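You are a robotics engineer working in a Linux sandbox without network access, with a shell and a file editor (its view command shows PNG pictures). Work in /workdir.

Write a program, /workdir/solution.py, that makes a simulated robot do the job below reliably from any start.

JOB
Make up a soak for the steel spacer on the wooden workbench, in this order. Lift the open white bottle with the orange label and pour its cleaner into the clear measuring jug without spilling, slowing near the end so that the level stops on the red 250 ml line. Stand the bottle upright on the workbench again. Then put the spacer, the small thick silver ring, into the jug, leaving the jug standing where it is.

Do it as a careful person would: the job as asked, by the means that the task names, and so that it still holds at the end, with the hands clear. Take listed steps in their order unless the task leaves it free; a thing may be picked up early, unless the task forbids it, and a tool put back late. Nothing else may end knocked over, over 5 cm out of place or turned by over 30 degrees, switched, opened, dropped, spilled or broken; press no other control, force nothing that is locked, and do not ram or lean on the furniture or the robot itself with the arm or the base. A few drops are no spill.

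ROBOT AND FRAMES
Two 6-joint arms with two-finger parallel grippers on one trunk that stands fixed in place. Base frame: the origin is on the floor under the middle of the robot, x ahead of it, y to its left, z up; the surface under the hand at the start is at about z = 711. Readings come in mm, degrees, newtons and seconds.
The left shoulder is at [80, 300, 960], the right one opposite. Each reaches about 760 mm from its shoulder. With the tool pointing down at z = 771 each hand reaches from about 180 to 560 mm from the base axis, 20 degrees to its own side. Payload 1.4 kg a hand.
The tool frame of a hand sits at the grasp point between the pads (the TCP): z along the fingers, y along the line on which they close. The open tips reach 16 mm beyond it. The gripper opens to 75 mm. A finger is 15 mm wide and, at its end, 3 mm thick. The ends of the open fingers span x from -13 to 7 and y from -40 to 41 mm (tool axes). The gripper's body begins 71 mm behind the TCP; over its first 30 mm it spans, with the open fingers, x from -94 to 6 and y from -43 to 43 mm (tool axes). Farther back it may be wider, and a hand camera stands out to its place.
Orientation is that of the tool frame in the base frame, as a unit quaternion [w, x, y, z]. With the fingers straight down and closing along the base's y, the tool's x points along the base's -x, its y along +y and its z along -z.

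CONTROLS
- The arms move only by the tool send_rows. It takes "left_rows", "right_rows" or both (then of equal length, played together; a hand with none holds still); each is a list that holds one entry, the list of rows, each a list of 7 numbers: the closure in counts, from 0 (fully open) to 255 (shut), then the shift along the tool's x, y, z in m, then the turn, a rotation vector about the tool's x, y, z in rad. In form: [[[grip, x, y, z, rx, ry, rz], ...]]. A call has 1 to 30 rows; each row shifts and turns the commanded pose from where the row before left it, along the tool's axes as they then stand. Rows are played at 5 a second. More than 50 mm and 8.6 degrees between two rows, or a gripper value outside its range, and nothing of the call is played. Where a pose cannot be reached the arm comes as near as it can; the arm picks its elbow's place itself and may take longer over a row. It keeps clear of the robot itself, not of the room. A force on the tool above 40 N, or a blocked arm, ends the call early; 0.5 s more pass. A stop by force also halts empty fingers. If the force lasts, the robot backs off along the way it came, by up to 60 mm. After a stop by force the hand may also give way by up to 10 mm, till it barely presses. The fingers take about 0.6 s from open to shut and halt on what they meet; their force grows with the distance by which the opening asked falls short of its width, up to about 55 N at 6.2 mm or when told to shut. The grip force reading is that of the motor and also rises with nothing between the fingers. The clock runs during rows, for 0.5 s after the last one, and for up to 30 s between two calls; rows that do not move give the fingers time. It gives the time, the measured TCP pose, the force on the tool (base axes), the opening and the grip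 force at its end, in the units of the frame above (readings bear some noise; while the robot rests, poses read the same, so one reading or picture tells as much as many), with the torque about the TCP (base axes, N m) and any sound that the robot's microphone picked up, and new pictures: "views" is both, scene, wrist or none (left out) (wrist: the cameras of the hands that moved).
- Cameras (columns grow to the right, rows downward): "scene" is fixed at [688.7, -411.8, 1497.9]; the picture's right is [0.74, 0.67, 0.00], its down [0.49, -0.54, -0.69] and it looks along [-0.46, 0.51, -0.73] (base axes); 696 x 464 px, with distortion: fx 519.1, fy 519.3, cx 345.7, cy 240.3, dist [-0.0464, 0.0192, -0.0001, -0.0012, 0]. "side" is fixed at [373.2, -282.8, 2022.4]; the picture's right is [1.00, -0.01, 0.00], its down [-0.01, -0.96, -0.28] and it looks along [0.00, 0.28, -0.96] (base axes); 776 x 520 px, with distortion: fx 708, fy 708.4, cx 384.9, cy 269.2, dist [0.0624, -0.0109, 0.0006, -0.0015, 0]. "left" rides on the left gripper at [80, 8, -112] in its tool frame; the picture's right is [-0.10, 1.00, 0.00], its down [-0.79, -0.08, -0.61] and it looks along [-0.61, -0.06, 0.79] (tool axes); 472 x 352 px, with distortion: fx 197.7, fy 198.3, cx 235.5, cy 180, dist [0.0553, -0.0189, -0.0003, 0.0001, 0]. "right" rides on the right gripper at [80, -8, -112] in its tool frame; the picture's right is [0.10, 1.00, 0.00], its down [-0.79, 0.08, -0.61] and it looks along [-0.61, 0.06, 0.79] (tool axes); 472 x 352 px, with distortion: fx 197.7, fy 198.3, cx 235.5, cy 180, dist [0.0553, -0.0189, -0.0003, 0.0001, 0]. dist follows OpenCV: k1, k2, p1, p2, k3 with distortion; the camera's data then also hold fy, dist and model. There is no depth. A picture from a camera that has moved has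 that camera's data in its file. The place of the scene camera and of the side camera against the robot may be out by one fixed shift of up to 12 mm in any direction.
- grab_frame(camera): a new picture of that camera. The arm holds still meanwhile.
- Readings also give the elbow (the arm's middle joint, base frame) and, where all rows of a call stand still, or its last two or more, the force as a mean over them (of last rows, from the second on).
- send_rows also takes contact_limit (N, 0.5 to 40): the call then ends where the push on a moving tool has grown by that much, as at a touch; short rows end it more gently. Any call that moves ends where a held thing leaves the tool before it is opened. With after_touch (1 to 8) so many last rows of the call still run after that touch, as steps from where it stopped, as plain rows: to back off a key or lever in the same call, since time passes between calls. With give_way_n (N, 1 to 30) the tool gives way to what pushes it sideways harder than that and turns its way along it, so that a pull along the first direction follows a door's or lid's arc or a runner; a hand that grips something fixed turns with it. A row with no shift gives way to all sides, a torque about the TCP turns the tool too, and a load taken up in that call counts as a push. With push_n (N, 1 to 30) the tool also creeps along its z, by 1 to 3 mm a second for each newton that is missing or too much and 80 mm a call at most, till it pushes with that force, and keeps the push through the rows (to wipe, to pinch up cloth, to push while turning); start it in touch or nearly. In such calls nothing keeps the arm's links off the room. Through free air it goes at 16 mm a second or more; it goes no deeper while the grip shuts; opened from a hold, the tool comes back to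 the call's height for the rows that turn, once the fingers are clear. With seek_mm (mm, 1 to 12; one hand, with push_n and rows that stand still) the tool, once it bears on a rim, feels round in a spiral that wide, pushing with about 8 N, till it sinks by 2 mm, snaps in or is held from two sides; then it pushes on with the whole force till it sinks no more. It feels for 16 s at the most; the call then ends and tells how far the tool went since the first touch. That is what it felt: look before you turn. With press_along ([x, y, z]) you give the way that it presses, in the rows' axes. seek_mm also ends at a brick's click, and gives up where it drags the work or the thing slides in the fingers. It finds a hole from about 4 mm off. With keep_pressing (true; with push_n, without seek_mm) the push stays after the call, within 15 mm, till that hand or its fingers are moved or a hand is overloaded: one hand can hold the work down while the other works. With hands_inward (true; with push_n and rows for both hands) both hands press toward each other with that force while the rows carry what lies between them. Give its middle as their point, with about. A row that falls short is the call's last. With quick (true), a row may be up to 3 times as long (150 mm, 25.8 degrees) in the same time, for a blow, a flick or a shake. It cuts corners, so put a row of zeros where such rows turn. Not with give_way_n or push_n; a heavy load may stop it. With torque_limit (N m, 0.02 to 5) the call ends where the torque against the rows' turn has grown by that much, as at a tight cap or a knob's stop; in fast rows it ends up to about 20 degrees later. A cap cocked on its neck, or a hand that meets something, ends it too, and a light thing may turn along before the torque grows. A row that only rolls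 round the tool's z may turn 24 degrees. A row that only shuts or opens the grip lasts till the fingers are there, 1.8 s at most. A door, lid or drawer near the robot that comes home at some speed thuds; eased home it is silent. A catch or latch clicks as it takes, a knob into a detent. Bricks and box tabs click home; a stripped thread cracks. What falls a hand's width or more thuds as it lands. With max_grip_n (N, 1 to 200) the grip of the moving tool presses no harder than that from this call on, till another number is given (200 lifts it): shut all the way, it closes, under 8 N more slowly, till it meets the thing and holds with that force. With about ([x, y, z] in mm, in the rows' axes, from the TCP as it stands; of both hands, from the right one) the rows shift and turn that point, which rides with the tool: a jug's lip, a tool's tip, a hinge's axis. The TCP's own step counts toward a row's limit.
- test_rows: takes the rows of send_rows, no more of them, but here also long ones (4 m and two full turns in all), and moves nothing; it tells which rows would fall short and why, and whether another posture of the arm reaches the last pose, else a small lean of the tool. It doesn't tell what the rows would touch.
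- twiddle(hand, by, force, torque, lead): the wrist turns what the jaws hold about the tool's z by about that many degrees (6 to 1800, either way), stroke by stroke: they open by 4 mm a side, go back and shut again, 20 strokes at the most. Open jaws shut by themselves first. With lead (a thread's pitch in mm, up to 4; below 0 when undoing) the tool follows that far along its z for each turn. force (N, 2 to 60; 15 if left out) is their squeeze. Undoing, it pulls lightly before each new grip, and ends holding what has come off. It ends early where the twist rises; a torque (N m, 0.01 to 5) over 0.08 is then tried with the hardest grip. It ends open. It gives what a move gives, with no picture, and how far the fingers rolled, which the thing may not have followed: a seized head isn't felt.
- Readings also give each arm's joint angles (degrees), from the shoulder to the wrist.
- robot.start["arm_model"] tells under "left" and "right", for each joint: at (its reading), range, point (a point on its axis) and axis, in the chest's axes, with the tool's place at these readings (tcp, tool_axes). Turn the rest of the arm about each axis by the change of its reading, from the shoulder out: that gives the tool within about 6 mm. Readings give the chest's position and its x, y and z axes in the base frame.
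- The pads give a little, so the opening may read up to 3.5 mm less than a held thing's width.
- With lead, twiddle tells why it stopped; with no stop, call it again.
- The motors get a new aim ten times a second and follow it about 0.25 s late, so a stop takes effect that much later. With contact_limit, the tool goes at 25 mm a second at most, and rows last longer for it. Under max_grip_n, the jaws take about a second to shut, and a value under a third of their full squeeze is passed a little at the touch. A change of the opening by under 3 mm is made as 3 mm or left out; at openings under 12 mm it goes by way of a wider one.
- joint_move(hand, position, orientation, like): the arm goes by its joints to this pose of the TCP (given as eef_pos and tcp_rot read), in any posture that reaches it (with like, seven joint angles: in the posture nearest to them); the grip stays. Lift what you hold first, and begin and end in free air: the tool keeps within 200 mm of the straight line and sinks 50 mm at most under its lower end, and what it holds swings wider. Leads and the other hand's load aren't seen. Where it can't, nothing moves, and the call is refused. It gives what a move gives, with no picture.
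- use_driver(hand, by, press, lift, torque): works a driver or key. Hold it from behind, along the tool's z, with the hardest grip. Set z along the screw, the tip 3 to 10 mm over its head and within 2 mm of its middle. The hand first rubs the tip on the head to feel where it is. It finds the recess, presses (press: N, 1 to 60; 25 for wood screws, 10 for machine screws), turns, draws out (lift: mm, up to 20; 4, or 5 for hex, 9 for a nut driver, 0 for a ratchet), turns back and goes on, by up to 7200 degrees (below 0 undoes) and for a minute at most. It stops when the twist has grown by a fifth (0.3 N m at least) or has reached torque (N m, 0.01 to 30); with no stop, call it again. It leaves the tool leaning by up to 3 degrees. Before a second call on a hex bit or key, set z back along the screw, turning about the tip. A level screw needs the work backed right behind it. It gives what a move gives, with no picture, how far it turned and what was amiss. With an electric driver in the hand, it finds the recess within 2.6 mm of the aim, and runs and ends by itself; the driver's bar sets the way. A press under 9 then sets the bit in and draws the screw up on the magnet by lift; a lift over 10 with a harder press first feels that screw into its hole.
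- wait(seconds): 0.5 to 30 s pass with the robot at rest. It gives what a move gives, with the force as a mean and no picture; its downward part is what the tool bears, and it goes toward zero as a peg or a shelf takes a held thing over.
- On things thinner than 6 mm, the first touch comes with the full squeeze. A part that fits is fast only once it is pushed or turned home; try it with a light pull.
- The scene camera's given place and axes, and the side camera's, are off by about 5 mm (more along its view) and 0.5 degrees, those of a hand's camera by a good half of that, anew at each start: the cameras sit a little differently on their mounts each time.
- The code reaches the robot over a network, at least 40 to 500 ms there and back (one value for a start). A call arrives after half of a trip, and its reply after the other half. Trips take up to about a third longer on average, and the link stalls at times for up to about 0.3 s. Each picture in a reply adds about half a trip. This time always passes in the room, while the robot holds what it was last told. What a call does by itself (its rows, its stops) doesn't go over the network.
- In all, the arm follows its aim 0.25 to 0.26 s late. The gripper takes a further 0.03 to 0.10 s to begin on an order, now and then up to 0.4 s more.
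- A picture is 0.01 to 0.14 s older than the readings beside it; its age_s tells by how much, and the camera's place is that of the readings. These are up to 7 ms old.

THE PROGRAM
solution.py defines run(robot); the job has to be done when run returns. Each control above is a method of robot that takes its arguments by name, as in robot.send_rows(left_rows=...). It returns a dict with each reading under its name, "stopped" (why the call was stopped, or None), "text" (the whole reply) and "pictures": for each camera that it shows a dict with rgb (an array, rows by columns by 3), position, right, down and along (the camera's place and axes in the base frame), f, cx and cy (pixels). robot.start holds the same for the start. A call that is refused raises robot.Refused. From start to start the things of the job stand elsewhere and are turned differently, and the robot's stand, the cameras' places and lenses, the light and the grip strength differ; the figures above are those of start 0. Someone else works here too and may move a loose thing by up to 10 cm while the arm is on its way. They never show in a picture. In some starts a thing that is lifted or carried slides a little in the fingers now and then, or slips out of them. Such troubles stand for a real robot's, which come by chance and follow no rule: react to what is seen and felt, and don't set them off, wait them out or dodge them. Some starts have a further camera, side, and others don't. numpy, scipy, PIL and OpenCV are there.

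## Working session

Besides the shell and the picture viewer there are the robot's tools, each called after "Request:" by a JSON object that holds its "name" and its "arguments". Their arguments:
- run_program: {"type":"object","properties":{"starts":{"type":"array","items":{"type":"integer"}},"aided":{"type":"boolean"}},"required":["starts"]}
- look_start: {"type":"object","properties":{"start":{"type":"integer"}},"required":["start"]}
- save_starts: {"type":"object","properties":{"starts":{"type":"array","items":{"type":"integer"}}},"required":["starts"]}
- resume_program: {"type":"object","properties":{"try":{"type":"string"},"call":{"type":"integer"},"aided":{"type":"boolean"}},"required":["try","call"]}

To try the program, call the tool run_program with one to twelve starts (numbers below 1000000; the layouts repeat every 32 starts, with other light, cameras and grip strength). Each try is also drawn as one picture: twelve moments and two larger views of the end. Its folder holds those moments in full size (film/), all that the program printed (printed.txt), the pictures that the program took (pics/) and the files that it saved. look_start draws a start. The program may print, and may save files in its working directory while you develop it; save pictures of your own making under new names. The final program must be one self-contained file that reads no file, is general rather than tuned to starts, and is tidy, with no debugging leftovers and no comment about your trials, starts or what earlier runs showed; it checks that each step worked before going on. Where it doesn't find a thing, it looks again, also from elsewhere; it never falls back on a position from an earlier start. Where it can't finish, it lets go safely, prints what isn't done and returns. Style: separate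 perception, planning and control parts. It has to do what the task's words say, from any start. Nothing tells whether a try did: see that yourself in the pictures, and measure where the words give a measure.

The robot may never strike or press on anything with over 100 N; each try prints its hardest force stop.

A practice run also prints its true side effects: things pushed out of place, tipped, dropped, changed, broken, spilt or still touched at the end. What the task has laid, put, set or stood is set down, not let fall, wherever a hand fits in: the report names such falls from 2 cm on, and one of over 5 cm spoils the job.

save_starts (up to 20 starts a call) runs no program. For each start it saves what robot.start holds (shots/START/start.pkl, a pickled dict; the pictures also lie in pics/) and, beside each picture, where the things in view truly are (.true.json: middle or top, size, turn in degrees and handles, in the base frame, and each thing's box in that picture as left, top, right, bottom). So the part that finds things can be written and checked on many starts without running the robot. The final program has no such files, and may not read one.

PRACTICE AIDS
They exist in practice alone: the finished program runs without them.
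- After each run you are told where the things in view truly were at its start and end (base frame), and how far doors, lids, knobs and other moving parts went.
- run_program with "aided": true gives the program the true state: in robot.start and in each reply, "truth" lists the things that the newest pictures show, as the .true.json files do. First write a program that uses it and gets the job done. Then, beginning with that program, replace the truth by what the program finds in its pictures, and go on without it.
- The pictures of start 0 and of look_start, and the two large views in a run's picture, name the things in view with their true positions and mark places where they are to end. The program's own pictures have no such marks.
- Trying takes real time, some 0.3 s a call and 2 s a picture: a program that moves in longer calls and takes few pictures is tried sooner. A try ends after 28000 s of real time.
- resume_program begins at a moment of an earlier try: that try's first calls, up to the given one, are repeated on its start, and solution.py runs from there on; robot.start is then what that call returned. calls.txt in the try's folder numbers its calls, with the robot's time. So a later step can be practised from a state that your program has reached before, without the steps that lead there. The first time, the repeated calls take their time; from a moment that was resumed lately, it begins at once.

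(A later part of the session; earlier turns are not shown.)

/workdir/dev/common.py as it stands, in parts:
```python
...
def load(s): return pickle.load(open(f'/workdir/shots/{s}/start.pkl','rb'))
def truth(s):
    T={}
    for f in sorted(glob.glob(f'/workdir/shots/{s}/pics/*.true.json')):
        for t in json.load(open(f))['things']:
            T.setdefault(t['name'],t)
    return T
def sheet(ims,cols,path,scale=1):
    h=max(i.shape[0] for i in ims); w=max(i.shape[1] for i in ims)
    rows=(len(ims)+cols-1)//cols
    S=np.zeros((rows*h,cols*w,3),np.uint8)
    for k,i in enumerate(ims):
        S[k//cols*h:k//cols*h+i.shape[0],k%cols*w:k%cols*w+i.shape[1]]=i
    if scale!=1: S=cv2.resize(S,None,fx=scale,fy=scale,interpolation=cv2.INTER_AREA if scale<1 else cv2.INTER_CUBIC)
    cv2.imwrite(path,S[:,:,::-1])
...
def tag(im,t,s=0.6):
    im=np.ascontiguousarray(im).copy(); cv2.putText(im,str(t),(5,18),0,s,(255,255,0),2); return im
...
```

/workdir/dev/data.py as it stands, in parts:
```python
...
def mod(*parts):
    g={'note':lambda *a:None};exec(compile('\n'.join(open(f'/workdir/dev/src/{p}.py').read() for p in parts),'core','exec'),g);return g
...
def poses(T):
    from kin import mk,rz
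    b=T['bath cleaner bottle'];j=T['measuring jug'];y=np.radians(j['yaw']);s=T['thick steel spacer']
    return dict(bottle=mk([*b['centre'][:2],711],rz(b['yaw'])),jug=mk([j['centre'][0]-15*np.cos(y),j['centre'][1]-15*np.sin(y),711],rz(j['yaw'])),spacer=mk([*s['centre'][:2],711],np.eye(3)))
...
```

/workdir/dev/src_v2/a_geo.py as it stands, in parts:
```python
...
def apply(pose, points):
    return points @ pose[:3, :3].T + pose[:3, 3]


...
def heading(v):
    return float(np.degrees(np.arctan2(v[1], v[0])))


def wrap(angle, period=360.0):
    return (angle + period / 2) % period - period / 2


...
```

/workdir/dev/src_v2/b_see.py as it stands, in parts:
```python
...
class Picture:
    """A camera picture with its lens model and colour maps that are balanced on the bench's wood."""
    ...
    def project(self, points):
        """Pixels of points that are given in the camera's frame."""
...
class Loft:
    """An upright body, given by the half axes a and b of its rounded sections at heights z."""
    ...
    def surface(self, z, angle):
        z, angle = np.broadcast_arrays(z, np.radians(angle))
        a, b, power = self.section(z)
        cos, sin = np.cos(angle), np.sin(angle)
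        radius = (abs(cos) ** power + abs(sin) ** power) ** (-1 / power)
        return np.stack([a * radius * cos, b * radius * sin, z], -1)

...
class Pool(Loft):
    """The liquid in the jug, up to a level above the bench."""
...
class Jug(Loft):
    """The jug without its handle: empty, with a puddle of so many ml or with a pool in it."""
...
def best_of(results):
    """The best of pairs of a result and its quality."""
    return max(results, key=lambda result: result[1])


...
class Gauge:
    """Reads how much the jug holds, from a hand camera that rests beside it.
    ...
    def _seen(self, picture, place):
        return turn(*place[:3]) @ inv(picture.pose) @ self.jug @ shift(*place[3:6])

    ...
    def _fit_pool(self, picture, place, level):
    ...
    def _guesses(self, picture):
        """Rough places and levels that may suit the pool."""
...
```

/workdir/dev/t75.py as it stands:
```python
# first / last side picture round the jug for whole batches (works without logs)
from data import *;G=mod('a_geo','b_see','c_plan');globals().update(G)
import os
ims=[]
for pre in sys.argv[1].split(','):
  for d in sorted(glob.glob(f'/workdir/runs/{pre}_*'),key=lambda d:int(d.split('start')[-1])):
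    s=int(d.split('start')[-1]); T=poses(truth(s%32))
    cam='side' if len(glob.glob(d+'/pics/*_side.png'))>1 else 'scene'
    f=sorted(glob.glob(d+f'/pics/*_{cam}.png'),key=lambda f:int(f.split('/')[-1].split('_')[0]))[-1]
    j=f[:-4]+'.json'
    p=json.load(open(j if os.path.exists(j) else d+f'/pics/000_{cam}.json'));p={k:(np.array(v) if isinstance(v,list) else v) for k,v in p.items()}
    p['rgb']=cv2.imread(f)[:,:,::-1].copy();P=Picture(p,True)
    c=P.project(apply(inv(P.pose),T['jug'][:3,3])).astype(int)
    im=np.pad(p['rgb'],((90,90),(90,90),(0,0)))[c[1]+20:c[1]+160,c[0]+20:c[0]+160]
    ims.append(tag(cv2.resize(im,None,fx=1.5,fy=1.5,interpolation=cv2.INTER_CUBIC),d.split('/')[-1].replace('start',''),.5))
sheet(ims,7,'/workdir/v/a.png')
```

Request:
{"name": "run_program", "arguments": {"starts": [210,211,212,213,214,215,216,217,218,219,220,221]}}

```text
start 210: the program ran to its end; ended at 254 s after 232 calls; force stops 0; side effects: none; picture: runs/044_start210/film.png
truly, at the start (base frame, mm): bath cleaner bottle middle [488.0, -232.0, 835.0], turned -33.0 degrees; measuring jug middle [527.0, 47.0, 783.0], turned 78.0 degrees; wooden workbench top [710.0, -87.0, 711.0], turned -90.0 degrees; thick steel spacer middle [589.0, 306.0, 720.0], turned -141.0 degrees; lid middle [550.0, -380.0, 723.0], turned -90.0 degrees; red test probe middle [650.0, 503.0, 722.0], turned 90.0 degrees; two-core probe lead middle [718.0, 343.0, 714.0]; long end link nut middle [650.0, 45.0, 759.0], turned -90.0 degrees; red bar bush middle [660.0, -260.0, 733.0], turned -90.0 degrees; red bar bush middle [670.0, -350.0, 733.0], turned -90.0 degrees; test supply power key middle [805.0, 424.0, 738.0], slid to -0.0 (shut 0.0, open 2.0)
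truly, at the end (base frame, mm): bath cleaner bottle middle [502.0, -235.0, 835.0], turned 44.0 degrees; measuring jug middle [527.0, 47.0, 783.0], turned 78.0 degrees; wooden workbench top [710.0, -87.0, 711.0], turned -90.0 degrees; thick steel spacer middle [534.0, 29.0, 724.0], turned -170.0 degrees; vice jaw middle [360.0, -670.0, 781.0], slid to 0.0 (shut 0.0, open 80.0); lid middle [550.0, -380.0, 723.0], turned -90.0 degrees
truly, parts that move: test supply power key slides from 0 (shut) to 2 (open) mm: -0 at the start, -0 to -0 on the way, -0 at the end; vice jaw slides from 0 (shut) to 80 (open) mm: 0 at the start, 0 to 0 on the way, 0 at the end; parts bath run key slides from 0 (shut) to 2 (open) mm: -0 at the start, -0 to -0 on the way, -0 at the end; parts scale tare button slides from 0 (shut) to 2 (open) mm: -0 at the start, -0 to -0 on the way, -0 at the end; vice screw bar turns from 0 (shut) to 200 (open) degrees: 0 at the start, 0 to 0 on the way, 0 at the end
The jug holds 246 ml.

start 211: the program ran to its end; ended at 279 s after 227 calls; force stops 0; side effects: none; picture: runs/044_start211/film.png
truly, at the start (base frame, mm): bath cleaner bottle middle [406.0, -146.0, 835.0], turned 150.0 degrees; measuring jug middle [499.0, 15.0, 783.0], turned 16.0 degrees; wooden workbench top [710.0, -87.0, 711.0], turned -90.0 degrees; thick steel spacer middle [536.0, 141.0, 720.0], turned 108.0 degrees; lid middle [550.0, -380.0, 723.0], turned -90.0 degrees; red bar bush middle [660.0, -260.0, 733.0], turned -90.0 degrees; red bar bush middle [670.0, -350.0, 733.0], turned -90.0 degrees; red test probe middle [650.0, 503.0, 722.0], turned 90.0 degrees; two-core probe lead middle [718.0, 343.0, 714.0]; long end link nut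 middle [650.0, 45.0, 759.0], turned -90.0 degrees; vice jaw middle [360.0, -670.0, 781.0], slid to 0.0 (shut 0.0, open 80.0); short end link nut middle [715.0, -110.0, 759.0], turned 90.0 degrees; long end link middle [650.0, -56.0, 742.0], turned -90.0 degrees; vice screw bar middle [285.0, -670.0, 757.0], turned to 0.0 degrees (shut 0.0, open 200.0); grease tub lid middle [780.0, -430.0, 760.0], turned -90.0 degrees; grease tub middle [780.0, -430.0, 736.0], turned -90.0 degrees
truly, at the end (base frame, mm): bath cleaner bottle middle [417.0, -144.0, 835.0], turned 65.0 degrees; measuring jug middle [499.0, 15.0, 783.0], turned 16.0 degrees; wooden workbench top [710.0, -87.0, 711.0], turned -90.0 degrees; thick steel spacer middle [465.0, 25.0, 724.0], turned 170.0 degrees; vice jaw middle [360.0, -670.0, 781.0], slid to 0.0 (shut 0.0, open 80.0); vice screw bar middle [285.0, -670.0, 757.0], turned to 0.0 degrees (shut 0.0, open 200.0); lid middle [550.0, -380.0, 723.0], turned -90.0 degrees
truly, parts that move: vice jaw slides from 0 (shut) to 80 (open) mm: 0 at the start, 0 to 0 on the way, 0 at the end; vice screw bar turns from 0 (shut) to 200 (open) degrees: 0 at the start, 0 to 0 on the way, 0 at the end; parts bath run key slides from 0 (shut) to 2 (open) mm: -0 at the start, -0 to -0 on the way, -0 at the end; parts scale tare button slides from 0 (shut) to 2 (open) mm: -0 at the start, -0 to -0 on the way, -0 at the end
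The jug holds 244 ml.

start 212: the program ran to its end; ended at 264 s after 238 calls; force stops 0; side effects: none; picture: runs/044_start212/film.png
truly, at the start (base frame, mm): bath cleaner bottle middle [439.0, -302.0, 835.0], turned -8.0 degrees; measuring jug middle [465.0, -13.0, 783.0], turned 33.0 degrees; wooden workbench top [660.0, -137.0, 711.0], turned -90.0 degrees; thick steel spacer middle [334.0, 126.0, 720.0], turned -167.0 degrees; vice jaw middle [310.0, -720.0, 781.0], slid to 0.0 (shut 0.0, open 80.0); vice screw bar middle [235.0, -720.0, 757.0], turned to 0.0 degrees (shut 0.0, open 200.0); lid middle [500.0, -430.0, 723.0], turned -90.0 degrees; red test probe middle [600.0, 453.0, 722.0], turned 90.0 degrees; two-core probe lead middle [668.0, 293.0, 714.0]; steel parts dish middle [590.0, -670.0, 732.0], turned -90.0 degrees; long end link nut middle [600.0, -5.0, 759.0], turned -90.0 degrees; test supply power key middle [755.0, 374.0, 738.0], slid to -0.0 (shut 0.0, open 2.0); red bar bush middle [620.0, -400.0, 733.0], turned -90.0 degrees; red bar bush middle [610.0, -310.0, 733.0], turned -90.0 degrees
truly, at the end (base frame, mm): bath cleaner bottle middle [450.0, -305.0, 835.0], turned 41.0 degrees; measuring jug middle [465.0, -13.0, 783.0], turned 33.0 degrees; wooden workbench top [660.0, -137.0, 711.0], turned -90.0 degrees; thick steel spacer middle [443.0, -17.0, 724.0], turned -177.0 degrees; lid middle [500.0, -430.0, 723.0], turned -90.0 degrees; vice jaw middle [310.0, -720.0, 781.0], slid to 0.0 (shut 0.0, open 80.0); vice screw bar middle [235.0, -720.0, 757.0], turned to 0.0 degrees (shut 0.0, open 200.0); red test probe middle [600.0, 453.0, 722.0], turned 90.0 degrees; red bar bush middle [620.0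, -400.0, 733.0], turned -90.0 degrees; red bar bush middle [610.0, -310.0, 733.0], turned -90.0 degrees
truly, parts that move: vice jaw slides from 0 (shut) to 80 (open) mm: 0 at the start, 0 to 0 on the way, 0 at the end; vice screw bar turns from 0 (shut) to 200 (open) degrees: 0 at the start, 0 to 0 on the way, 0 at the end; test supply power key slides from 0 (shut) to 2 (open) mm: -0 at the start, -0 to -0 on the way, -0 at the end; parts bath run key slides from 0 (shut) to 2 (open) mm: -0 at the start, -0 to -0 on the way, -0 at the end; parts scale tare button slides from 0 (shut) to 2 (open) mm: -0 at the start, -0 to -0 on the way, -0 at the end
The jug holds 246 ml.

start 213: the program ran to its end; ended at 265 s after 249 calls; force stops 0; side effects: none; picture: runs/044_start213/film.png
truly, at the start (base frame, mm): bath cleaner bottle middle [410.0, -222.0, 835.0], turned 113.0 degrees; measuring jug middle [490.0, 57.0, 783.0], turned -18.0 degrees; wooden workbench top [710.0, -137.0, 711.0], turned -90.0 degrees; thick steel spacer middle [530.0, 198.0, 720.0], turned 45.0 degrees; lid middle [550.0, -430.0, 723.0], turned -90.0 degrees; red bar bush middle [660.0, -310.0, 733.0], turned -90.0 degrees; red bar bush middle [670.0, -400.0, 733.0], turned -90.0 degrees; short end link nut middle [715.0, -160.0, 759.0], turned 90.0 degrees; long end link middle [650.0, -106.0, 742.0], turned -90.0 degrees; short end link middle [715.0, -84.0, 742.0], turned 90.0 degrees; red test probe middle [650.0, 453.0, 722.0], turned 90.0 degrees; grease tub lid middle [780.0, -480.0, 760.0], turned -90.0 degrees; long end link nut middle [650.0, -5.0, 759.0], turned -90.0 degrees; grease tub middle [780.0, -480.0, 736.0], turned -90.0 degrees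; two-core probe lead middle [718.0, 293.0, 714.0]; parts bath run key middle [839.0, -228.0, 741.0], slid to -0.0 (shut 0.0, open 2.0)
truly, at the end (base frame, mm): bath cleaner bottle middle [426.0, -220.0, 835.0], turned 55.0 degrees; measuring jug middle [490.0, 57.0, 783.0], turned -18.0 degrees; wooden workbench top [710.0, -137.0, 711.0], turned -90.0 degrees; thick steel spacer middle [470.0, 67.0, 724.0], turned 105.0 degrees; lid middle [550.0, -430.0, 723.0], turned -90.0 degrees; vice jaw middle [360.0, -720.0, 781.0], slid to 0.0 (shut 0.0, open 80.0); vice screw bar middle [285.0, -720.0, 757.0], turned to 0.0 degrees (shut 0.0, open 200.0)
truly, parts that move: parts bath run key slides from 0 (shut) to 2 (open) mm: -0 at the start, -0 to -0 on the way, -0 at the end; vice jaw slides from 0 (shut) to 80 (open) mm: 0 at the start, 0 to 0 on the way, 0 at the end; vice screw bar turns from 0 (shut) to 200 (open) degrees: 0 at the start, 0 to 0 on the way, 0 at the end; test supply power key slides from 0 (shut) to 2 (open) mm: -0 at the start, -0 to -0 on the way, -0 at the end; parts scale tare button slides from 0 (shut) to 2 (open) mm: -0 at the start, -0 to -0 on the way, -0 at the end
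The jug holds 255 ml.

start 214: the program ran to its end; ended at 317 s after 236 calls; force stops 0; side effects: none; picture: runs/044_start214/film.png
truly, at the start (base frame, mm): bath cleaner bottle middle [347.0, -182.0, 835.0], turned 165.0 degrees; measuring jug middle [410.0, 120.0, 783.0], turned -161.0 degrees; wooden workbench top [660.0, -37.0, 711.0], turned -90.0 degrees; thick steel spacer middle [396.0, 248.0, 720.0], turned 55.0 degrees; lid middle [500.0, -330.0, 723.0], turned -90.0 degrees; red bar bush middle [620.0, -300.0, 733.0], turned -90.0 degrees; red bar bush middle [610.0, -210.0, 733.0], turned -90.0 degrees; long end link nut middle [600.0, 95.0, 759.0], turned -90.0 degrees; two-core probe lead middle [668.0, 393.0, 714.0]; vice jaw middle [310.0, -620.0, 781.0], slid to 0.0 (shut 0.0, open 80.0); red test probe middle [600.0, 553.0, 722.0], turned 90.0 degrees; grease tub lid middle [730.0, -380.0, 760.0], turned -90.0 degrees; steel parts dish middle [590.0, -570.0, 732.0], turned -90.0 degrees; grease tub middle [730.0, -380.0, 736.0], turned -90.0 degrees; vice screw bar middle [235.0, -620.0, 757.0], turned to 0.0 degrees (shut 0.0, open 200.0); short end link nut middle [665.0, -60.0, 759.0], turned 90.0 degrees
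truly, at the end (base frame, mm): bath cleaner bottle middle [352.0, -178.0, 835.0], turned -115.0 degrees; measuring jug middle [410.0, 120.0, 783.0], turned -161.0 degrees; wooden workbench top [660.0, -37.0, 711.0], turned -90.0 degrees; thick steel spacer middle [403.0, 143.0, 724.0], turned 103.0 degrees; vice jaw middle [310.0, -620.0, 781.0], slid to 0.0 (shut 0.0, open 80.0); vice screw bar middle [235.0, -620.0, 757.0], turned to 0.0 degrees (shut 0.0, open 200.0); lid middle [500.0, -330.0, 723.0], turned -90.0 degrees; steel parts dish middle [590.0, -570.0, 732.0], turned -90.0 degrees; red bar bush middle [620.0, -300.0, 733.0], turned -90.0 degrees; red test probe middle [600.0, 553.0, 722.0], turned 90.0 degrees
truly, parts that move: vice jaw slides from 0 (shut) to 80 (open) mm: 0 at the start, 0 to 0 on the way, 0 at the end; vice screw bar turns from 0 (shut) to 200 (open) degrees: 0 at the start, 0 to 0 on the way, 0 at the end; parts scale tare button slides from 0 (shut) to 2 (open) mm: -0 at the start, -0 to -0 on the way, -0 at the end; test supply power key slides from 0 (shut) to 2 (open) mm: -0 at the start, -0 to -0 on the way, -0 at the end; parts bath run key slides from 0 (shut) to 2 (open) mm: -0 at the start, -0 to -0 on the way, -0 at the end
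The jug holds 245 ml.

start 215: the program ran to its end; ended at 350 s after 245 calls; force stops 0; side effects: none; picture: runs/044_start215/film.png
truly, at the start (base frame, mm): bath cleaner bottle middle [381.0, -282.0, 835.0], turned 170.0 degrees; measuring jug middle [419.0, 38.0, 783.0], turned -4.0 degrees; wooden workbench top [660.0, -87.0, 711.0], turned -90.0 degrees; thick steel spacer middle [394.0, 242.0, 720.0], turned 29.0 degrees; lid middle [500.0, -380.0, 723.0], turned -90.0 degrees; red bar bush middle [610.0, -260.0, 733.0], turned -90.0 degrees; red bar bush middle [620.0, -350.0, 733.0], turned -90.0 degrees; short end link nut middle [665.0, -110.0, 759.0], turned 90.0 degrees; grease tub lid middle [730.0, -430.0, 760.0], turned -90.0 degrees; grease tub middle [730.0, -430.0, 736.0], turned -90.0 degrees; long end link middle [600.0, -56.0, 742.0], turned -90.0 degrees; two-core probe lead middle [668.0, 343.0, 714.0]; red test probe middle [600.0, 503.0, 722.0], turned 90.0 degrees; short end link middle [665.0, -34.0, 742.0], turned 90.0 degrees; parts bath run key middle [789.0, -178.0, 741.0], slid to -0.0 (shut 0.0, open 2.0); long end link nut middle [600.0, 45.0, 759.0], turned -90.0 degrees
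truly, at the end (base frame, mm): bath cleaner bottle middle [397.0, -289.0, 835.0], turned -153.0 degrees; measuring jug middle [419.0, 38.0, 783.0], turned -4.0 degrees; wooden workbench top [660.0, -87.0, 711.0], turned -90.0 degrees; thick steel spacer middle [404.0, 42.0, 724.0], turned -1.0 degrees; vice jaw middle [310.0, -670.0, 781.0], slid to 0.0 (shut 0.0, open 80.0); lid middle [500.0, -380.0, 723.0], turned -90.0 degrees; vice screw bar middle [235.0, -670.0, 757.0], turned to 0.0 degrees (shut 0.0, open 200.0); red test probe middle [600.0, 503.0, 722.0], turned 90.0 degrees; red bar bush middle [620.0, -350.0, 733.0], turned -90.0 degrees; red bar bush middle [610.0, -260.0, 733.0], turned -90.0 degrees
truly, parts that move: parts bath run key slides from 0 (shut) to 2 (open) mm: -0 at the start, -0 to -0 on the way, -0 at the end; vice jaw slides from 0 (shut) to 80 (open) mm: 0 at the start, 0 to 0 on the way, 0 at the end; vice screw bar turns from 0 (shut) to 200 (open) degrees: 0 at the start, 0 to 0 on the way, 0 at the end; test supply power key slides from 0 (shut) to 2 (open) mm: -0 at the start, -0 to -0 on the way, -0 at the end; parts scale tare button slides from 0 (shut) to 2 (open) mm: -0 at the start, -0 to -0 on the way, -0 at the end
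The jug holds 253 ml.

start 216: the program ran to its end; ended at 249 s after 237 calls; force stops 0; side effects: none; picture: runs/044_start216/film.png
truly, at the start (base frame, mm): bath cleaner bottle middle [392.0, -244.0, 835.0], turned 156.0 degrees; measuring jug middle [500.0, -26.0, 783.0], turned -15.0 degrees; wooden workbench top [710.0, -137.0, 711.0], turned -90.0 degrees; thick steel spacer middle [557.0, 91.0, 720.0], turned 96.0 degrees; lid middle [550.0, -430.0, 723.0], turned -90.0 degrees; red bar bush middle [660.0, -310.0, 733.0], turned -90.0 degrees; red bar bush middle [670.0, -400.0, 733.0], turned -90.0 degrees; short end link nut middle [715.0, -160.0, 759.0], turned 90.0 degrees; long end link middle [650.0, -106.0, 742.0], turned -90.0 degrees; red test probe middle [650.0, 453.0, 722.0], turned 90.0 degrees; short end link middle [715.0, -84.0, 742.0], turned 90.0 degrees; grease tub lid middle [780.0, -480.0, 760.0], turned -90.0 degrees; long end link nut middle [650.0, -5.0, 759.0], turned -90.0 degrees; two-core probe lead middle [718.0, 293.0, 714.0]; grease tub middle [780.0, -480.0, 736.0], turned -90.0 degrees; parts bath run key middle [839.0, -228.0, 741.0], slid to -0.0 (shut 0.0, open 2.0)
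truly, at the end (base frame, mm): bath cleaner bottle middle [398.0, -242.0, 835.0], turned -127.0 degrees; measuring jug middle [500.0, -26.0, 783.0], turned -15.0 degrees; wooden workbench top [710.0, -137.0, 711.0], turned -90.0 degrees; thick steel spacer middle [478.0, -14.0, 724.0], turned 151.0 degrees; lid middle [550.0, -430.0, 723.0], turned -90.0 degrees; vice jaw middle [360.0, -720.0, 781.0], slid to 0.0 (shut 0.0, open 80.0); vice screw bar middle [285.0, -720.0, 757.0], turned to 0.0 degrees (shut 0.0, open 200.0)
truly, parts that move: parts bath run key slides from 0 (shut) to 2 (open) mm: -0 at the start, -0 to -0 on the way, -0 at the end; vice jaw slides from 0 (shut) to 80 (open) mm: 0 at the start, 0 to 0 on the way, 0 at the end; vice screw bar turns from 0 (shut) to 200 (open) degrees: 0 at the start, 0 to 0 on the way, 0 at the end; test supply power key slides from 0 (shut) to 2 (open) mm: -0 at the start, -0 to -0 on the way, -0 at the end; parts scale tare button slides from 0 (shut) to 2 (open) mm: -0 at the start, -0 to -0 on the way, -0 at the end
The jug holds 247 ml.

start 217: the program ran to its end; ended at 275 s after 240 calls; force stops 0; side effects: none; picture: runs/044_start217/film.png
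truly, at the start (base frame, mm): bath cleaner bottle middle [376.0, -216.0, 835.0], turned 2.0 degrees; measuring jug middle [410.0, -58.0, 783.0], turned 23.0 degrees; wooden workbench top [660.0, -87.0, 711.0], turned -90.0 degrees; thick steel spacer middle [343.0, 273.0, 720.0], turned 169.0 degrees; lid middle [500.0, -380.0, 723.0], turned -90.0 degrees; red bar bush middle [610.0, -260.0, 733.0], turned -90.0 degrees; red bar bush middle [620.0, -350.0, 733.0], turned -90.0 degrees; two-core probe lead middle [668.0, 343.0, 714.0]; red test probe middle [600.0, 503.0, 722.0], turned 90.0 degrees; short end link nut middle [665.0, -110.0, 759.0], turned 90.0 degrees; long end link nut middle [600.0, 45.0, 759.0], turned -90.0 degrees; long end link middle [600.0, -56.0, 742.0], turned -90.0 degrees; grease tub lid middle [730.0, -430.0, 760.0], turned -90.0 degrees; vice jaw middle [310.0, -670.0, 781.0], slid to 0.0 (shut 0.0, open 80.0); short end link middle [665.0, -34.0, 742.0], turned 90.0 degrees; steel parts dish middle [590.0, -620.0, 732.0], turned -90.0 degrees
truly, at the end (base frame, mm): bath cleaner bottle middle [381.0, -216.0, 835.0], turned 58.0 degrees; measuring jug middle [410.0, -58.0, 783.0], turned 23.0 degrees; wooden workbench top [660.0, -87.0, 711.0], turned -90.0 degrees; thick steel spacer middle [392.0, -67.0, 724.0], turned 123.0 degrees; lid middle [500.0, -380.0, 723.0], turned -90.0 degrees; vice jaw middle [310.0, -670.0, 781.0], slid to 0.0 (shut 0.0, open 80.0); vice screw bar middle [235.0, -670.0, 757.0], turned to 0.0 degrees (shut 0.0, open 200.0); red bar bush middle [620.0, -350.0, 733.0], turned -90.0 degrees; red test probe middle [600.0, 503.0, 722.0], turned 90.0 degrees; red bar bush middle [610.0, -260.0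, 733.0], turned -90.0 degrees
truly, parts that move: vice jaw slides from 0 (shut) to 80 (open) mm: 0 at the start, 0 to 0 on the way, 0 at the end; vice screw bar turns from 0 (shut) to 200 (open) degrees: 0 at the start, 0 to 0 on the way, 0 at the end; test supply power key slides from 0 (shut) to 2 (open) mm: -0 at the start, -0 to -0 on the way, -0 at the end; parts scale tare button slides from 0 (shut) to 2 (open) mm: -0 at the start, -0 to -0 on the way, -0 at the end; parts bath run key slides from 0 (shut) to 2 (open) mm: -0 at the start, -0 to -0 on the way, -0 at the end
The jug holds 245 ml.

start 218: the program ran to its end; ended at 196 s after 221 calls; force stops 0; side effects: none; picture: runs/044_start218/film.png
truly, at the start (base frame, mm): bath cleaner bottle middle [377.0, -252.0, 835.0], turned 51.0 degrees; measuring jug middle [433.0, -42.0, 783.0], turned -111.0 degrees; wooden workbench top [660.0, -137.0, 711.0], turned -90.0 degrees; thick steel spacer middle [468.0, 196.0, 720.0], turned -156.0 degrees; red bar bush middle [610.0, -310.0, 733.0], turned -90.0 degrees; lid middle [500.0, -430.0, 723.0], turned -90.0 degrees; red bar bush middle [620.0, -400.0, 733.0], turned -90.0 degrees; short end link nut middle [665.0, -160.0, 759.0], turned 90.0 degrees; long end link middle [600.0, -106.0, 742.0], turned -90.0 degrees; red test probe middle [600.0, 453.0, 722.0], turned 90.0 degrees; short end link middle [665.0, -84.0, 742.0], turned 90.0 degrees; grease tub lid middle [730.0, -480.0, 760.0], turned -90.0 degrees; two-core probe lead middle [668.0, 293.0, 714.0]; grease tub middle [730.0, -480.0, 736.0], turned -90.0 degrees; parts bath run key middle [789.0, -228.0, 741.0], slid to -0.0 (shut 0.0, open 2.0); long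 end link nut middle [600.0, -5.0, 759.0], turned -90.0 degrees
truly, at the end (base frame, mm): bath cleaner bottle middle [382.0, -252.0, 835.0], turned 47.0 degrees; measuring jug middle [433.0, -42.0, 783.0], turned -111.0 degrees; wooden workbench top [660.0, -137.0, 711.0], turned -90.0 degrees; thick steel spacer middle [436.0, -24.0, 724.0], turned 177.0 degrees; lid middle [500.0, -430.0, 723.0], turned -90.0 degrees; vice jaw middle [310.0, -720.0, 781.0], slid to 0.0 (shut 0.0, open 80.0); vice screw bar middle [235.0, -720.0, 757.0], turned to 0.0 degrees (shut 0.0, open 200.0); red test probe middle [600.0, 453.0, 722.0], turned 90.0 degrees; red bar bush middle [620.0, -400.0, 733.0], turned -90.0 degrees; red bar bush middle [610.0, -310.0, 733.0], turned -90.0 degrees
truly, parts that move: parts bath run key slides from 0 (shut) to 2 (open) mm: -0 at the start, -0 to -0 on the way, -0 at the end; vice jaw slides from 0 (shut) to 80 (open) mm: 0 at the start, 0 to 0 on the way, 0 at the end; test supply power key slides from 0 (shut) to 2 (open) mm: -0 at the start, -0 to -0 on the way, -0 at the end; vice screw bar turns from 0 (shut) to 200 (open) degrees: 0 at the start, 0 to 0 on the way, 0 at the end; parts scale tare button slides from 0 (shut) to 2 (open) mm: -0 at the start, -0 to -0 on the way, -0 at the end
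The jug holds 245 ml.

start 219: the program ran to its end; ended at 464 s after 308 calls; force stops 0; side effects: none; picture: runs/044_start219/film.png
truly, at the start (base frame, mm): bath cleaner bottle middle [444.0, -280.0, 835.0], turned -43.0 degrees; measuring jug middle [467.0, 17.0, 783.0], turned -85.0 degrees; wooden workbench top [660.0, -137.0, 711.0], turned -90.0 degrees; thick steel spacer middle [392.0, 230.0, 720.0], turned 22.0 degrees; lid middle [500.0, -430.0, 723.0], turned -90.0 degrees; red test probe middle [600.0, 453.0, 722.0], turned 90.0 degrees; two-core probe lead middle [668.0, 293.0, 714.0]; red bar bush middle [610.0, -310.0, 733.0], turned -90.0 degrees; red bar bush middle [620.0, -400.0, 733.0], turned -90.0 degrees; long end link nut middle [600.0, -5.0, 759.0], turned -90.0 degrees; long end link middle [600.0, -106.0, 742.0], turned -90.0 degrees; test supply power key middle [755.0, 374.0, 738.0], slid to -0.0 (shut 0.0, open 2.0); short end link nut middle [665.0, -160.0, 759.0], turned 90.0 degrees; vice jaw middle [310.0, -720.0, 781.0], slid to 0.0 (shut 0.0, open 80.0); short end link middle [665.0, -84.0, 742.0], turned 90.0 degrees; vice screw bar middle [235.0, -720.0, 757.0], turned to 0.0 degrees (shut 0.0, open 200.0)
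truly, at the end (base frame, mm): bath cleaner bottle middle [450.0, -284.0, 835.0], turned 40.0 degrees; measuring jug middle [467.0, 17.0, 783.0], turned -85.0 degrees; wooden workbench top [660.0, -137.0, 711.0], turned -90.0 degrees; thick steel spacer middle [472.0, 34.0, 724.0], turned -28.0 degrees; lid middle [500.0, -430.0, 723.0], turned -90.0 degrees; vice jaw middle [310.0, -720.0, 781.0], slid to 0.0 (shut 0.0, open 80.0); vice screw bar middle [235.0, -720.0, 757.0], turned to 0.0 degrees (shut 0.0, open 200.0); red test probe middle [600.0, 453.0, 722.0], turned 90.0 degrees; red bar bush middle [620.0, -400.0, 733.0], turned -90.0 degrees; red bar bush middle [610.0, -310.0, 733.0], turned -90.0 degrees
truly, parts that move: test supply power key slides from 0 (shut) to 2 (open) mm: -0 at the start, -0 to -0 on the way, -0 at the end; vice jaw slides from 0 (shut) to 80 (open) mm: 0 at the start, 0 to 0 on the way, 0 at the end; vice screw bar turns from 0 (shut) to 200 (open) degrees: 0 at the start, 0 to 0 on the way, 0 at the end; parts bath run key slides from 0 (shut) to 2 (open) mm: -0 at the start, -0 to -0 on the way, -0 at the end; parts scale tare button slides from 0 (shut) to 2 (open) mm: -0 at the start, -0 to -0 on the way, -0 at the end
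Starting the step again: the bottle has slid down in the fingers.
The jug holds 246 ml.
Starting the step again: a move ended early (stopped in row 5 (left hand): the held thing left the tool; the commanded pose is now the measured one).

start 220: the program ran to its end; ended at 210 s after 219 calls; force stops 0; side effects: none; picture: runs/044_start220/film.png
truly, at the start (base frame, mm): bath cleaner bottle middle [432.0, -226.0, 835.0], turned -138.0 degrees; measuring jug middle [470.0, 47.0, 783.0], turned -88.0 degrees; wooden workbench top [660.0, -87.0, 711.0], turned -90.0 degrees; thick steel spacer middle [513.0, 257.0, 720.0], turned 60.0 degrees; lid middle [500.0, -380.0, 723.0], turned -90.0 degrees; two-core probe lead middle [668.0, 343.0, 714.0]; red test probe middle [600.0, 503.0, 722.0], turned 90.0 degrees; red bar bush middle [610.0, -260.0, 733.0], turned -90.0 degrees; long end link nut middle [600.0, 45.0, 759.0], turned -90.0 degrees; red bar bush middle [620.0, -350.0, 733.0], turned -90.0 degrees; vice jaw middle [310.0, -670.0, 781.0], slid to 0.0 (shut 0.0, open 80.0); vice screw bar middle [235.0, -670.0, 757.0], turned to 0.0 degrees (shut 0.0, open 200.0); test supply power key middle [755.0, 424.0, 738.0], slid to -0.0 (shut 0.0, open 2.0); long end link middle [600.0, -56.0, 742.0], turned -90.0 degrees; short end link nut middle [665.0, -110.0, 759.0], turned 90.0 degrees; parts scale tare button middle [764.0, 115.0, 730.0], slid to -0.0 (shut 0.0, open 2.0)
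truly, at the end (base frame, mm): bath cleaner bottle middle [445.0, -226.0, 835.0], turned -136.0 degrees; measuring jug middle [470.0, 47.0, 783.0], turned -88.0 degrees; wooden workbench top [660.0, -87.0, 711.0], turned -90.0 degrees; thick steel spacer middle [474.0, 58.0, 724.0], turned 34.0 degrees; vice jaw middle [310.0, -670.0, 781.0], slid to 0.0 (shut 0.0, open 80.0); lid middle [500.0, -380.0, 723.0], turned -90.0 degrees; vice screw bar middle [235.0, -670.0, 757.0], turned to 0.0 degrees (shut 0.0, open 200.0); red test probe middle [600.0, 503.0, 722.0], turned 90.0 degrees; red bar bush middle [620.0, -350.0, 733.0], turned -90.0 degrees; red bar bush middle [610.0, -260.0, 733.0], turned -90.0 degrees
truly, parts that move: vice jaw slides from 0 (shut) to 80 (open) mm: 0 at the start, 0 to 0 on the way, 0 at the end; vice screw bar turns from 0 (shut) to 200 (open) degrees: 0 at the start, 0 to 0 on the way, 0 at the end; test supply power key slides from 0 (shut) to 2 (open) mm: -0 at the start, -0 to -0 on the way, -0 at the end; parts scale tare button slides from 0 (shut) to 2 (open) mm: -0 at the start, -0 to -0 on the way, -0 at the end; parts bath run key slides from 0 (shut) to 2 (open) mm: -0 at the start, -0 to -0 on the way, -0 at the end
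The jug holds 249 ml.

start 221: the program ran to its end; ended at 324 s after 244 calls; force stops 0; side effects: none; picture: runs/044_start221/film.png
truly, at the start (base frame, mm): bath cleaner bottle middle [384.0, -252.0, 835.0], turned -58.0 degrees; measuring jug middle [451.0, -29.0, 783.0], turned -26.0 degrees; wooden workbench top [660.0, -137.0, 711.0], turned -90.0 degrees; thick steel spacer middle [494.0, 248.0, 720.0], turned -90.0 degrees; red bar bush middle [610.0, -310.0, 733.0], turned -90.0 degrees; lid middle [500.0, -430.0, 723.0], turned -90.0 degrees; red bar bush middle [620.0, -400.0, 733.0], turned -90.0 degrees; short end link nut middle [665.0, -160.0, 759.0], turned 90.0 degrees; long end link middle [600.0, -106.0, 742.0], turned -90.0 degrees; red test probe middle [600.0, 453.0, 722.0], turned 90.0 degrees; short end link middle [665.0, -84.0, 742.0], turned 90.0 degrees; grease tub lid middle [730.0, -480.0, 760.0], turned -90.0 degrees; two-core probe lead middle [668.0, 293.0, 714.0]; grease tub middle [730.0, -480.0, 736.0], turned -90.0 degrees; parts bath run key middle [789.0, -228.0, 741.0], slid to -0.0 (shut 0.0, open 2.0); long end link nut middle [600.0, -5.0, 759.0], turned -90.0 degrees
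truly, at the end (base frame, mm): bath cleaner bottle middle [392.0, -252.0, 835.0], turned -117.0 degrees; measuring jug middle [451.0, -29.0, 783.0], turned -26.0 degrees; wooden workbench top [660.0, -137.0, 711.0], turned -90.0 degrees; thick steel spacer middle [429.0, -13.0, 724.0], turned -121.0 degrees; lid middle [500.0, -430.0, 723.0], turned -90.0 degrees; vice jaw middle [310.0, -720.0, 781.0], slid to 0.0 (shut 0.0, open 80.0); vice screw bar middle [235.0, -720.0, 757.0], turned to 0.0 degrees (shut 0.0, open 200.0); red bar bush middle [620.0, -400.0, 733.0], turned -90.0 degrees; red test probe middle [600.0, 453.0, 722.0], turned 90.0 degrees; red bar bush middle [610.0, -310.0, 733.0], turned -90.0 degrees
truly, parts that move: parts bath run key slides from 0 (shut) to 2 (open) mm: -0 at the start, -0 to -0 on the way, -0 at the end; vice jaw slides from 0 (shut) to 80 (open) mm: 0 at the start, 0 to 0 on the way, 0 at the end; test supply power key slides from 0 (shut) to 2 (open) mm: -0 at the start, -0 to -0 on the way, -0 at the end; vice screw bar turns from 0 (shut) to 200 (open) degrees: 0 at the start, 0 to 0 on the way, 0 at the end; parts scale tare button slides from 0 (shut) to 2 (open) mm: -0 at the start, -0 to -0 on the way, -0 at the end
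Starting the step again: the jug seems to have been moved.
Starting the step again: the jug seems to have been moved.
The jug holds 243 ml.
```

```bash
cd /workdir/dev; export OMP_NUM_THREADS=1; cmp ../solution.py final_v2.py && echo "solution.py is final_v2"; python t75.py 044; cp /workdir/v/a.png /workdir/v/end044.png; cat common.py | head -50; ls ../runs/044_start210/pics | sed -n '1,8p;$p'; grep -n wait ../runs/044_start210/calls.txt ../runs/044_start219/calls.txt
```

```text
solution.py is final_v2
import pickle, json, glob, numpy as np, cv2
def load(s): return pickle.load(open(f'/workdir/shots/{s}/start.pkl','rb'))
def truth(s):
    T={}
    for f in sorted(glob.glob(f'/workdir/shots/{s}/pics/*.true.json')):
        for t in json.load(open(f))['things']:
            T.setdefault(t['name'],t)
    return T
def sheet(ims,cols,path,scale=1):
    h=max(i.shape[0] for i in ims); w=max(i.shape[1] for i in ims)
    rows=(len(ims)+cols-1)//cols
    S=np.zeros((rows*h,cols*w,3),np.uint8)
    for k,i in enumerate(ims):
        S[k//cols*h:k//cols*h+i.shape[0],k%cols*w:k%cols*w+i.shape[1]]=i
    if scale!=1: S=cv2.resize(S,None,fx=scale,fy=scale,interpolation=cv2.INTER_AREA if scale<1 else cv2.INTER_CUBIC)
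    cv2.imwrite(path,S[:,:,::-1])
def pics(run,cam):
    out=[]
    for f in sorted(glob.glob(f'/workdir/runs/{run}*/pics/*_{cam}.png')):
        d=json.load(open(f[:-4]+'.json')); d={k:(np.array(v) if isinstance(v,list) else v) for k,v in d.items()}
        d['rgb']=cv2.imread(f)[:,:,::-1].copy(); d['file']=f; d['n']=int(f.split('/')[-1].split('_')[0]); out.append(d)
    return out
def tag(im,t,s=0.6):
    im=np.ascontiguousarray(im).copy(); cv2.putText(im,str(t),(5,18),0,s,(255,255,0),2); return im
def runlog(run):
    d=(glob.glob(f'/workdir/runs/{run}')+glob.glob(f'/workdir/runs/{run}*'))[0];log,notes=pickle.load(open(d+'/log.pkl','rb'));return d,log,notes
def getpic(d,n,cam):
    f=f'{d}/pics/{n:03d}_{cam}.png'
    j=f[:-4]+'.json'
    import os
    if not os.path.exists(j): j=f'{d}/pics/000_{cam}.json'
    p=json.load(open(j)); p={k:(np.array(v) if isinstance(v,list) else v) for k,v in p.items()}
    p['rgb']=cv2.imread(f)[:,:,::-1].copy();return p
def truth_at(log,n):
    T={}
    for l in log[:n+1]:
        for t in l[2].get('truth') or []: T[t['name']]=t
    return T
def reading_at(log,n):
    return [l[2] for l in log[:n+1] if 'left_eef_pos' in l[2]][-1]
def getpic(d,n,cam=None,log=None,_c={}):
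    if d not in _c:
        log=pickle.load(open(d+'/log.pkl','rb'))[0]
        fs=[f for f in sorted(glob.glob(d+'/pics/*.png'),key=lambda f:int(f.split('/')[-1].split('_')[0])) if not f.split('/')[-1].startswith('000')]
        _c[d]=dict(zip([i for i,l in enumerate(log) if l[0]=='grab_frame'],fs))
    f=_c[d][n] if n else f'{d}/pics/000_{cam}.png'
    p=json.load(open(f[:-4]+'.json')); p={k:(np.array(v) if isinstance(v,list) else v) for k,v in p.items()}
    p['rgb']=cv2.imread(f)[:,:,::-1].copy();p['cam']=f.split('_')[-1][:-4];return p
000_left.json
000_left.png
000_right.json
000_right.png
000_scene.json
000_scene.png
000_side.json
000_side.png
251_scene.png
../runs/044_start210/calls.txt:164:164 165.9 s wait
../runs/044_start219/calls.txt:73:73 128.3 s wait
../runs/044_start219/calls.txt:216:216 318.6 s wait
../runs/044_start219/calls.txt:264:264 399.6 s wait
../runs/044_start219/calls.txt:265:265 401.1 s wait
```

View /workdir/v/end044.png

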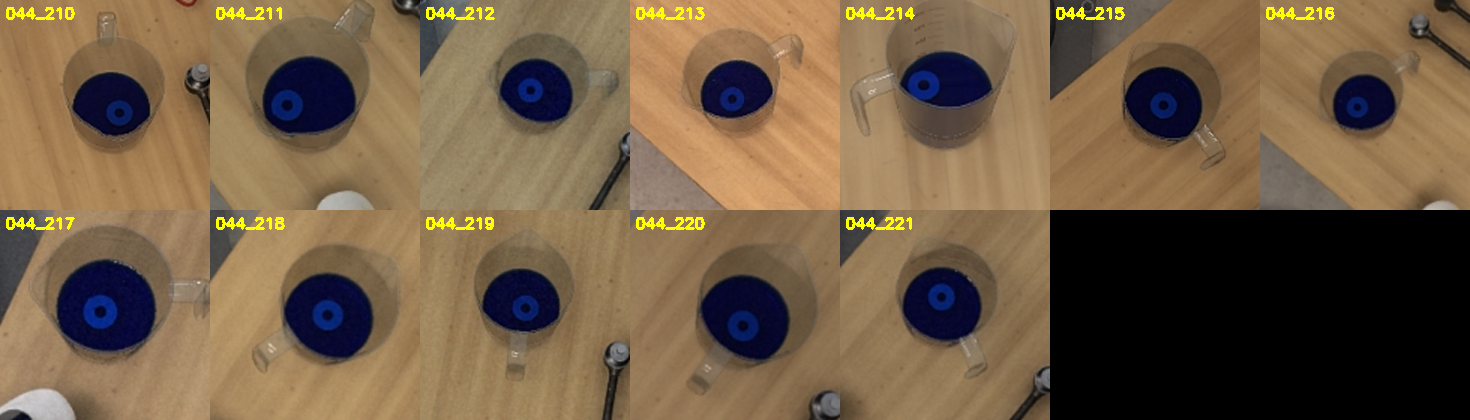

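```bash
cd /workdir/dev; export OMP_NUM_THREADS=1; cat > t90.py <<'E'
"""calm level against the red mark, without logs: the wall unwrapped from the left camera's pictures after the pour"""
from data import *;G=mod('a_geo','b_see','c_plan');globals().update(G)
import os
def rd(f):
    p=json.load(open(f[:-4]+'.json'));p={k:(np.array(v) if isinstance(v,list) else v) for k,v in p.items()};p['rgb']=cv2.imread(f)[:,:,::-1].copy();return p
ims=[];raw=[]
for pre in sys.argv[1].split(','):
  for d in sorted(glob.glob(f'/workdir/runs/{pre}_*'),key=lambda d:int(d.split('start')[-1])):
    s=int(d.split('start')[-1]);calls=[l.split()[-1] for l in open(d+'/calls.txt') if l.split() and l.split()[0].isdigit()]
    fs=[f for f in sorted(glob.glob(d+'/pics/*.png'),key=lambda f:int(f.split('/')[-1].split('_')[0])) if not f.split('/')[-1].startswith('000')]
    F=dict(zip([i for i,c in enumerate(calls) if c=='grab_frame'],fs))
    W=[i for i,c in enumerate(calls) if c=='wait' and all(F.get(i+k,'').endswith('left.png') for k in(1,2,3))]
    if not W: print(s,'no calm pictures');continue
    ps=[rd(F[W[-1]+k]) for k in(1,2,3)];rgb=np.mean([p['rgb'].astype(np.float32) for p in ps],0);P=Picture(ps[0],False)
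    J=poses(truth(s%32))['jug'];g=Gauge(P,J,Jug(Pool(36)))
    (place,level),q=best_of(g._fit_pool(P,*x) for x in g._guesses(P));seen=g._seen(P,place);eye=inv(seen)[:3,3]
    z=np.arange(60,15,-.25)[:,None];an=heading(eye)+np.arange(-75,75,.5)[None];n=an.shape[1]
    px=P.project(apply(seen,Loft([4,145],[48,48+.078*141]).surface(z,an))).astype(np.float32);U=cv2.remap(rgb,px,None,cv2.INTER_CUBIC)
    red=U[...,0]-U[...,1];red=red-cv2.blur(red,(1,41));band=cv2.blur(red,(31,3))[60:130];r,c=np.unravel_index(band.argmax(),band.shape)
    prof=np.maximum(red[60+r-16:60+r+17,max(c-20,0):c+20].mean(1),0)**2;zr=prof@z[60+r-16:60+r+17,0]/prof.sum()
    B=cv2.blur(U.sum(-1),(15,1));st=B[:-4]-B[4:];zz=z[2:-2,0];cols=np.arange(35,n-35,6)
    zw=np.array([zz[70+st[70:115,k].argmax()] for k in cols]);ok=abs(cols-c)>28;A=np.c_[np.ones(len(cols)),cols/100]
    for _ in range(4):
        co=np.linalg.lstsq(A[ok],zw[ok],rcond=None)[0];ok=(abs(cols-c)>28)&(abs(zw-A@co)<max(.6,1.5*np.median(abs(zw-A@co))))
    w=co@[1,c/100];said=[l.split()[3] for l in open(d+'/printed.txt') if 'jug holds' in l][-1]
    print(s,'said',said,'fit q %.2f'%q,'| red %.1f water %.1f diff %+.1f mm'%(zr,w,w-zr),'redness %.0f at %.0f deg from the handle axis'%(band.max(),wrap(an[0,c])),'facing %.0f'%wrap(heading(eye)))
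    ims.append(tag((255*(np.clip(U,0,255)/255.)**0.7).astype(np.uint8),'%d: %s'%(s,said)))
sheet(ims,4,'/workdir/v/a.png',1.15)
E
python t90.py 044
```

```text
210 said 246 fit q 0.47 | red 46.1 water 35.7 diff -10.4 mm redness 3 at 80 deg from the handle axis facing 25
211 said 244 fit q 0.51 | red 42.1 water 35.3 diff -6.7 mm redness 4 at 162 deg from the handle axis facing 87
212 said 246 fit q 0.55 | red 45.3 water 35.2 diff -10.1 mm redness 3 at 128 deg from the handle axis facing 69
213 said 255 fit q 0.55 | red 45.8 water 37.1 diff -8.8 mm redness 3 at 59 deg from the handle axis facing 120
214 said 245 fit q 0.52 | red 37.0 water 35.2 diff -1.8 mm redness 15 at -104 deg from the handle axis facing -96
215 said 253 fit q 0.50 | red 44.0 water 36.4 diff -7.6 mm redness 3 at 33 deg from the handle axis facing 106
216 said 247 fit q 0.46 | red 45.9 water 35.4 diff -10.6 mm redness 4 at 173 deg from the handle axis facing 120
217 said 245 fit q 0.61 | red 46.2 water 35.6 diff -10.6 mm redness 2 at 141 deg from the handle axis facing 81
218 said 245 fit q 0.52 | red 36.2 water 35.4 diff -0.8 mm redness 14 at -99 deg from the handle axis facing -148
219 said 246 fit q 0.40 | red 45.8 water 35.5 diff -10.3 mm redness 3 at -118 deg from the handle axis facing -171
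220 said 249 fit q 0.47 | red 46.0 water 36.0 diff -10.0 mm redness 2 at -109 deg from the handle axis facing -170
221 said 243 fit q 0.45 | red 45.7 water 34.6 diff -11.1 mm redness 3 at -173 deg from the handle axis facing 131
```

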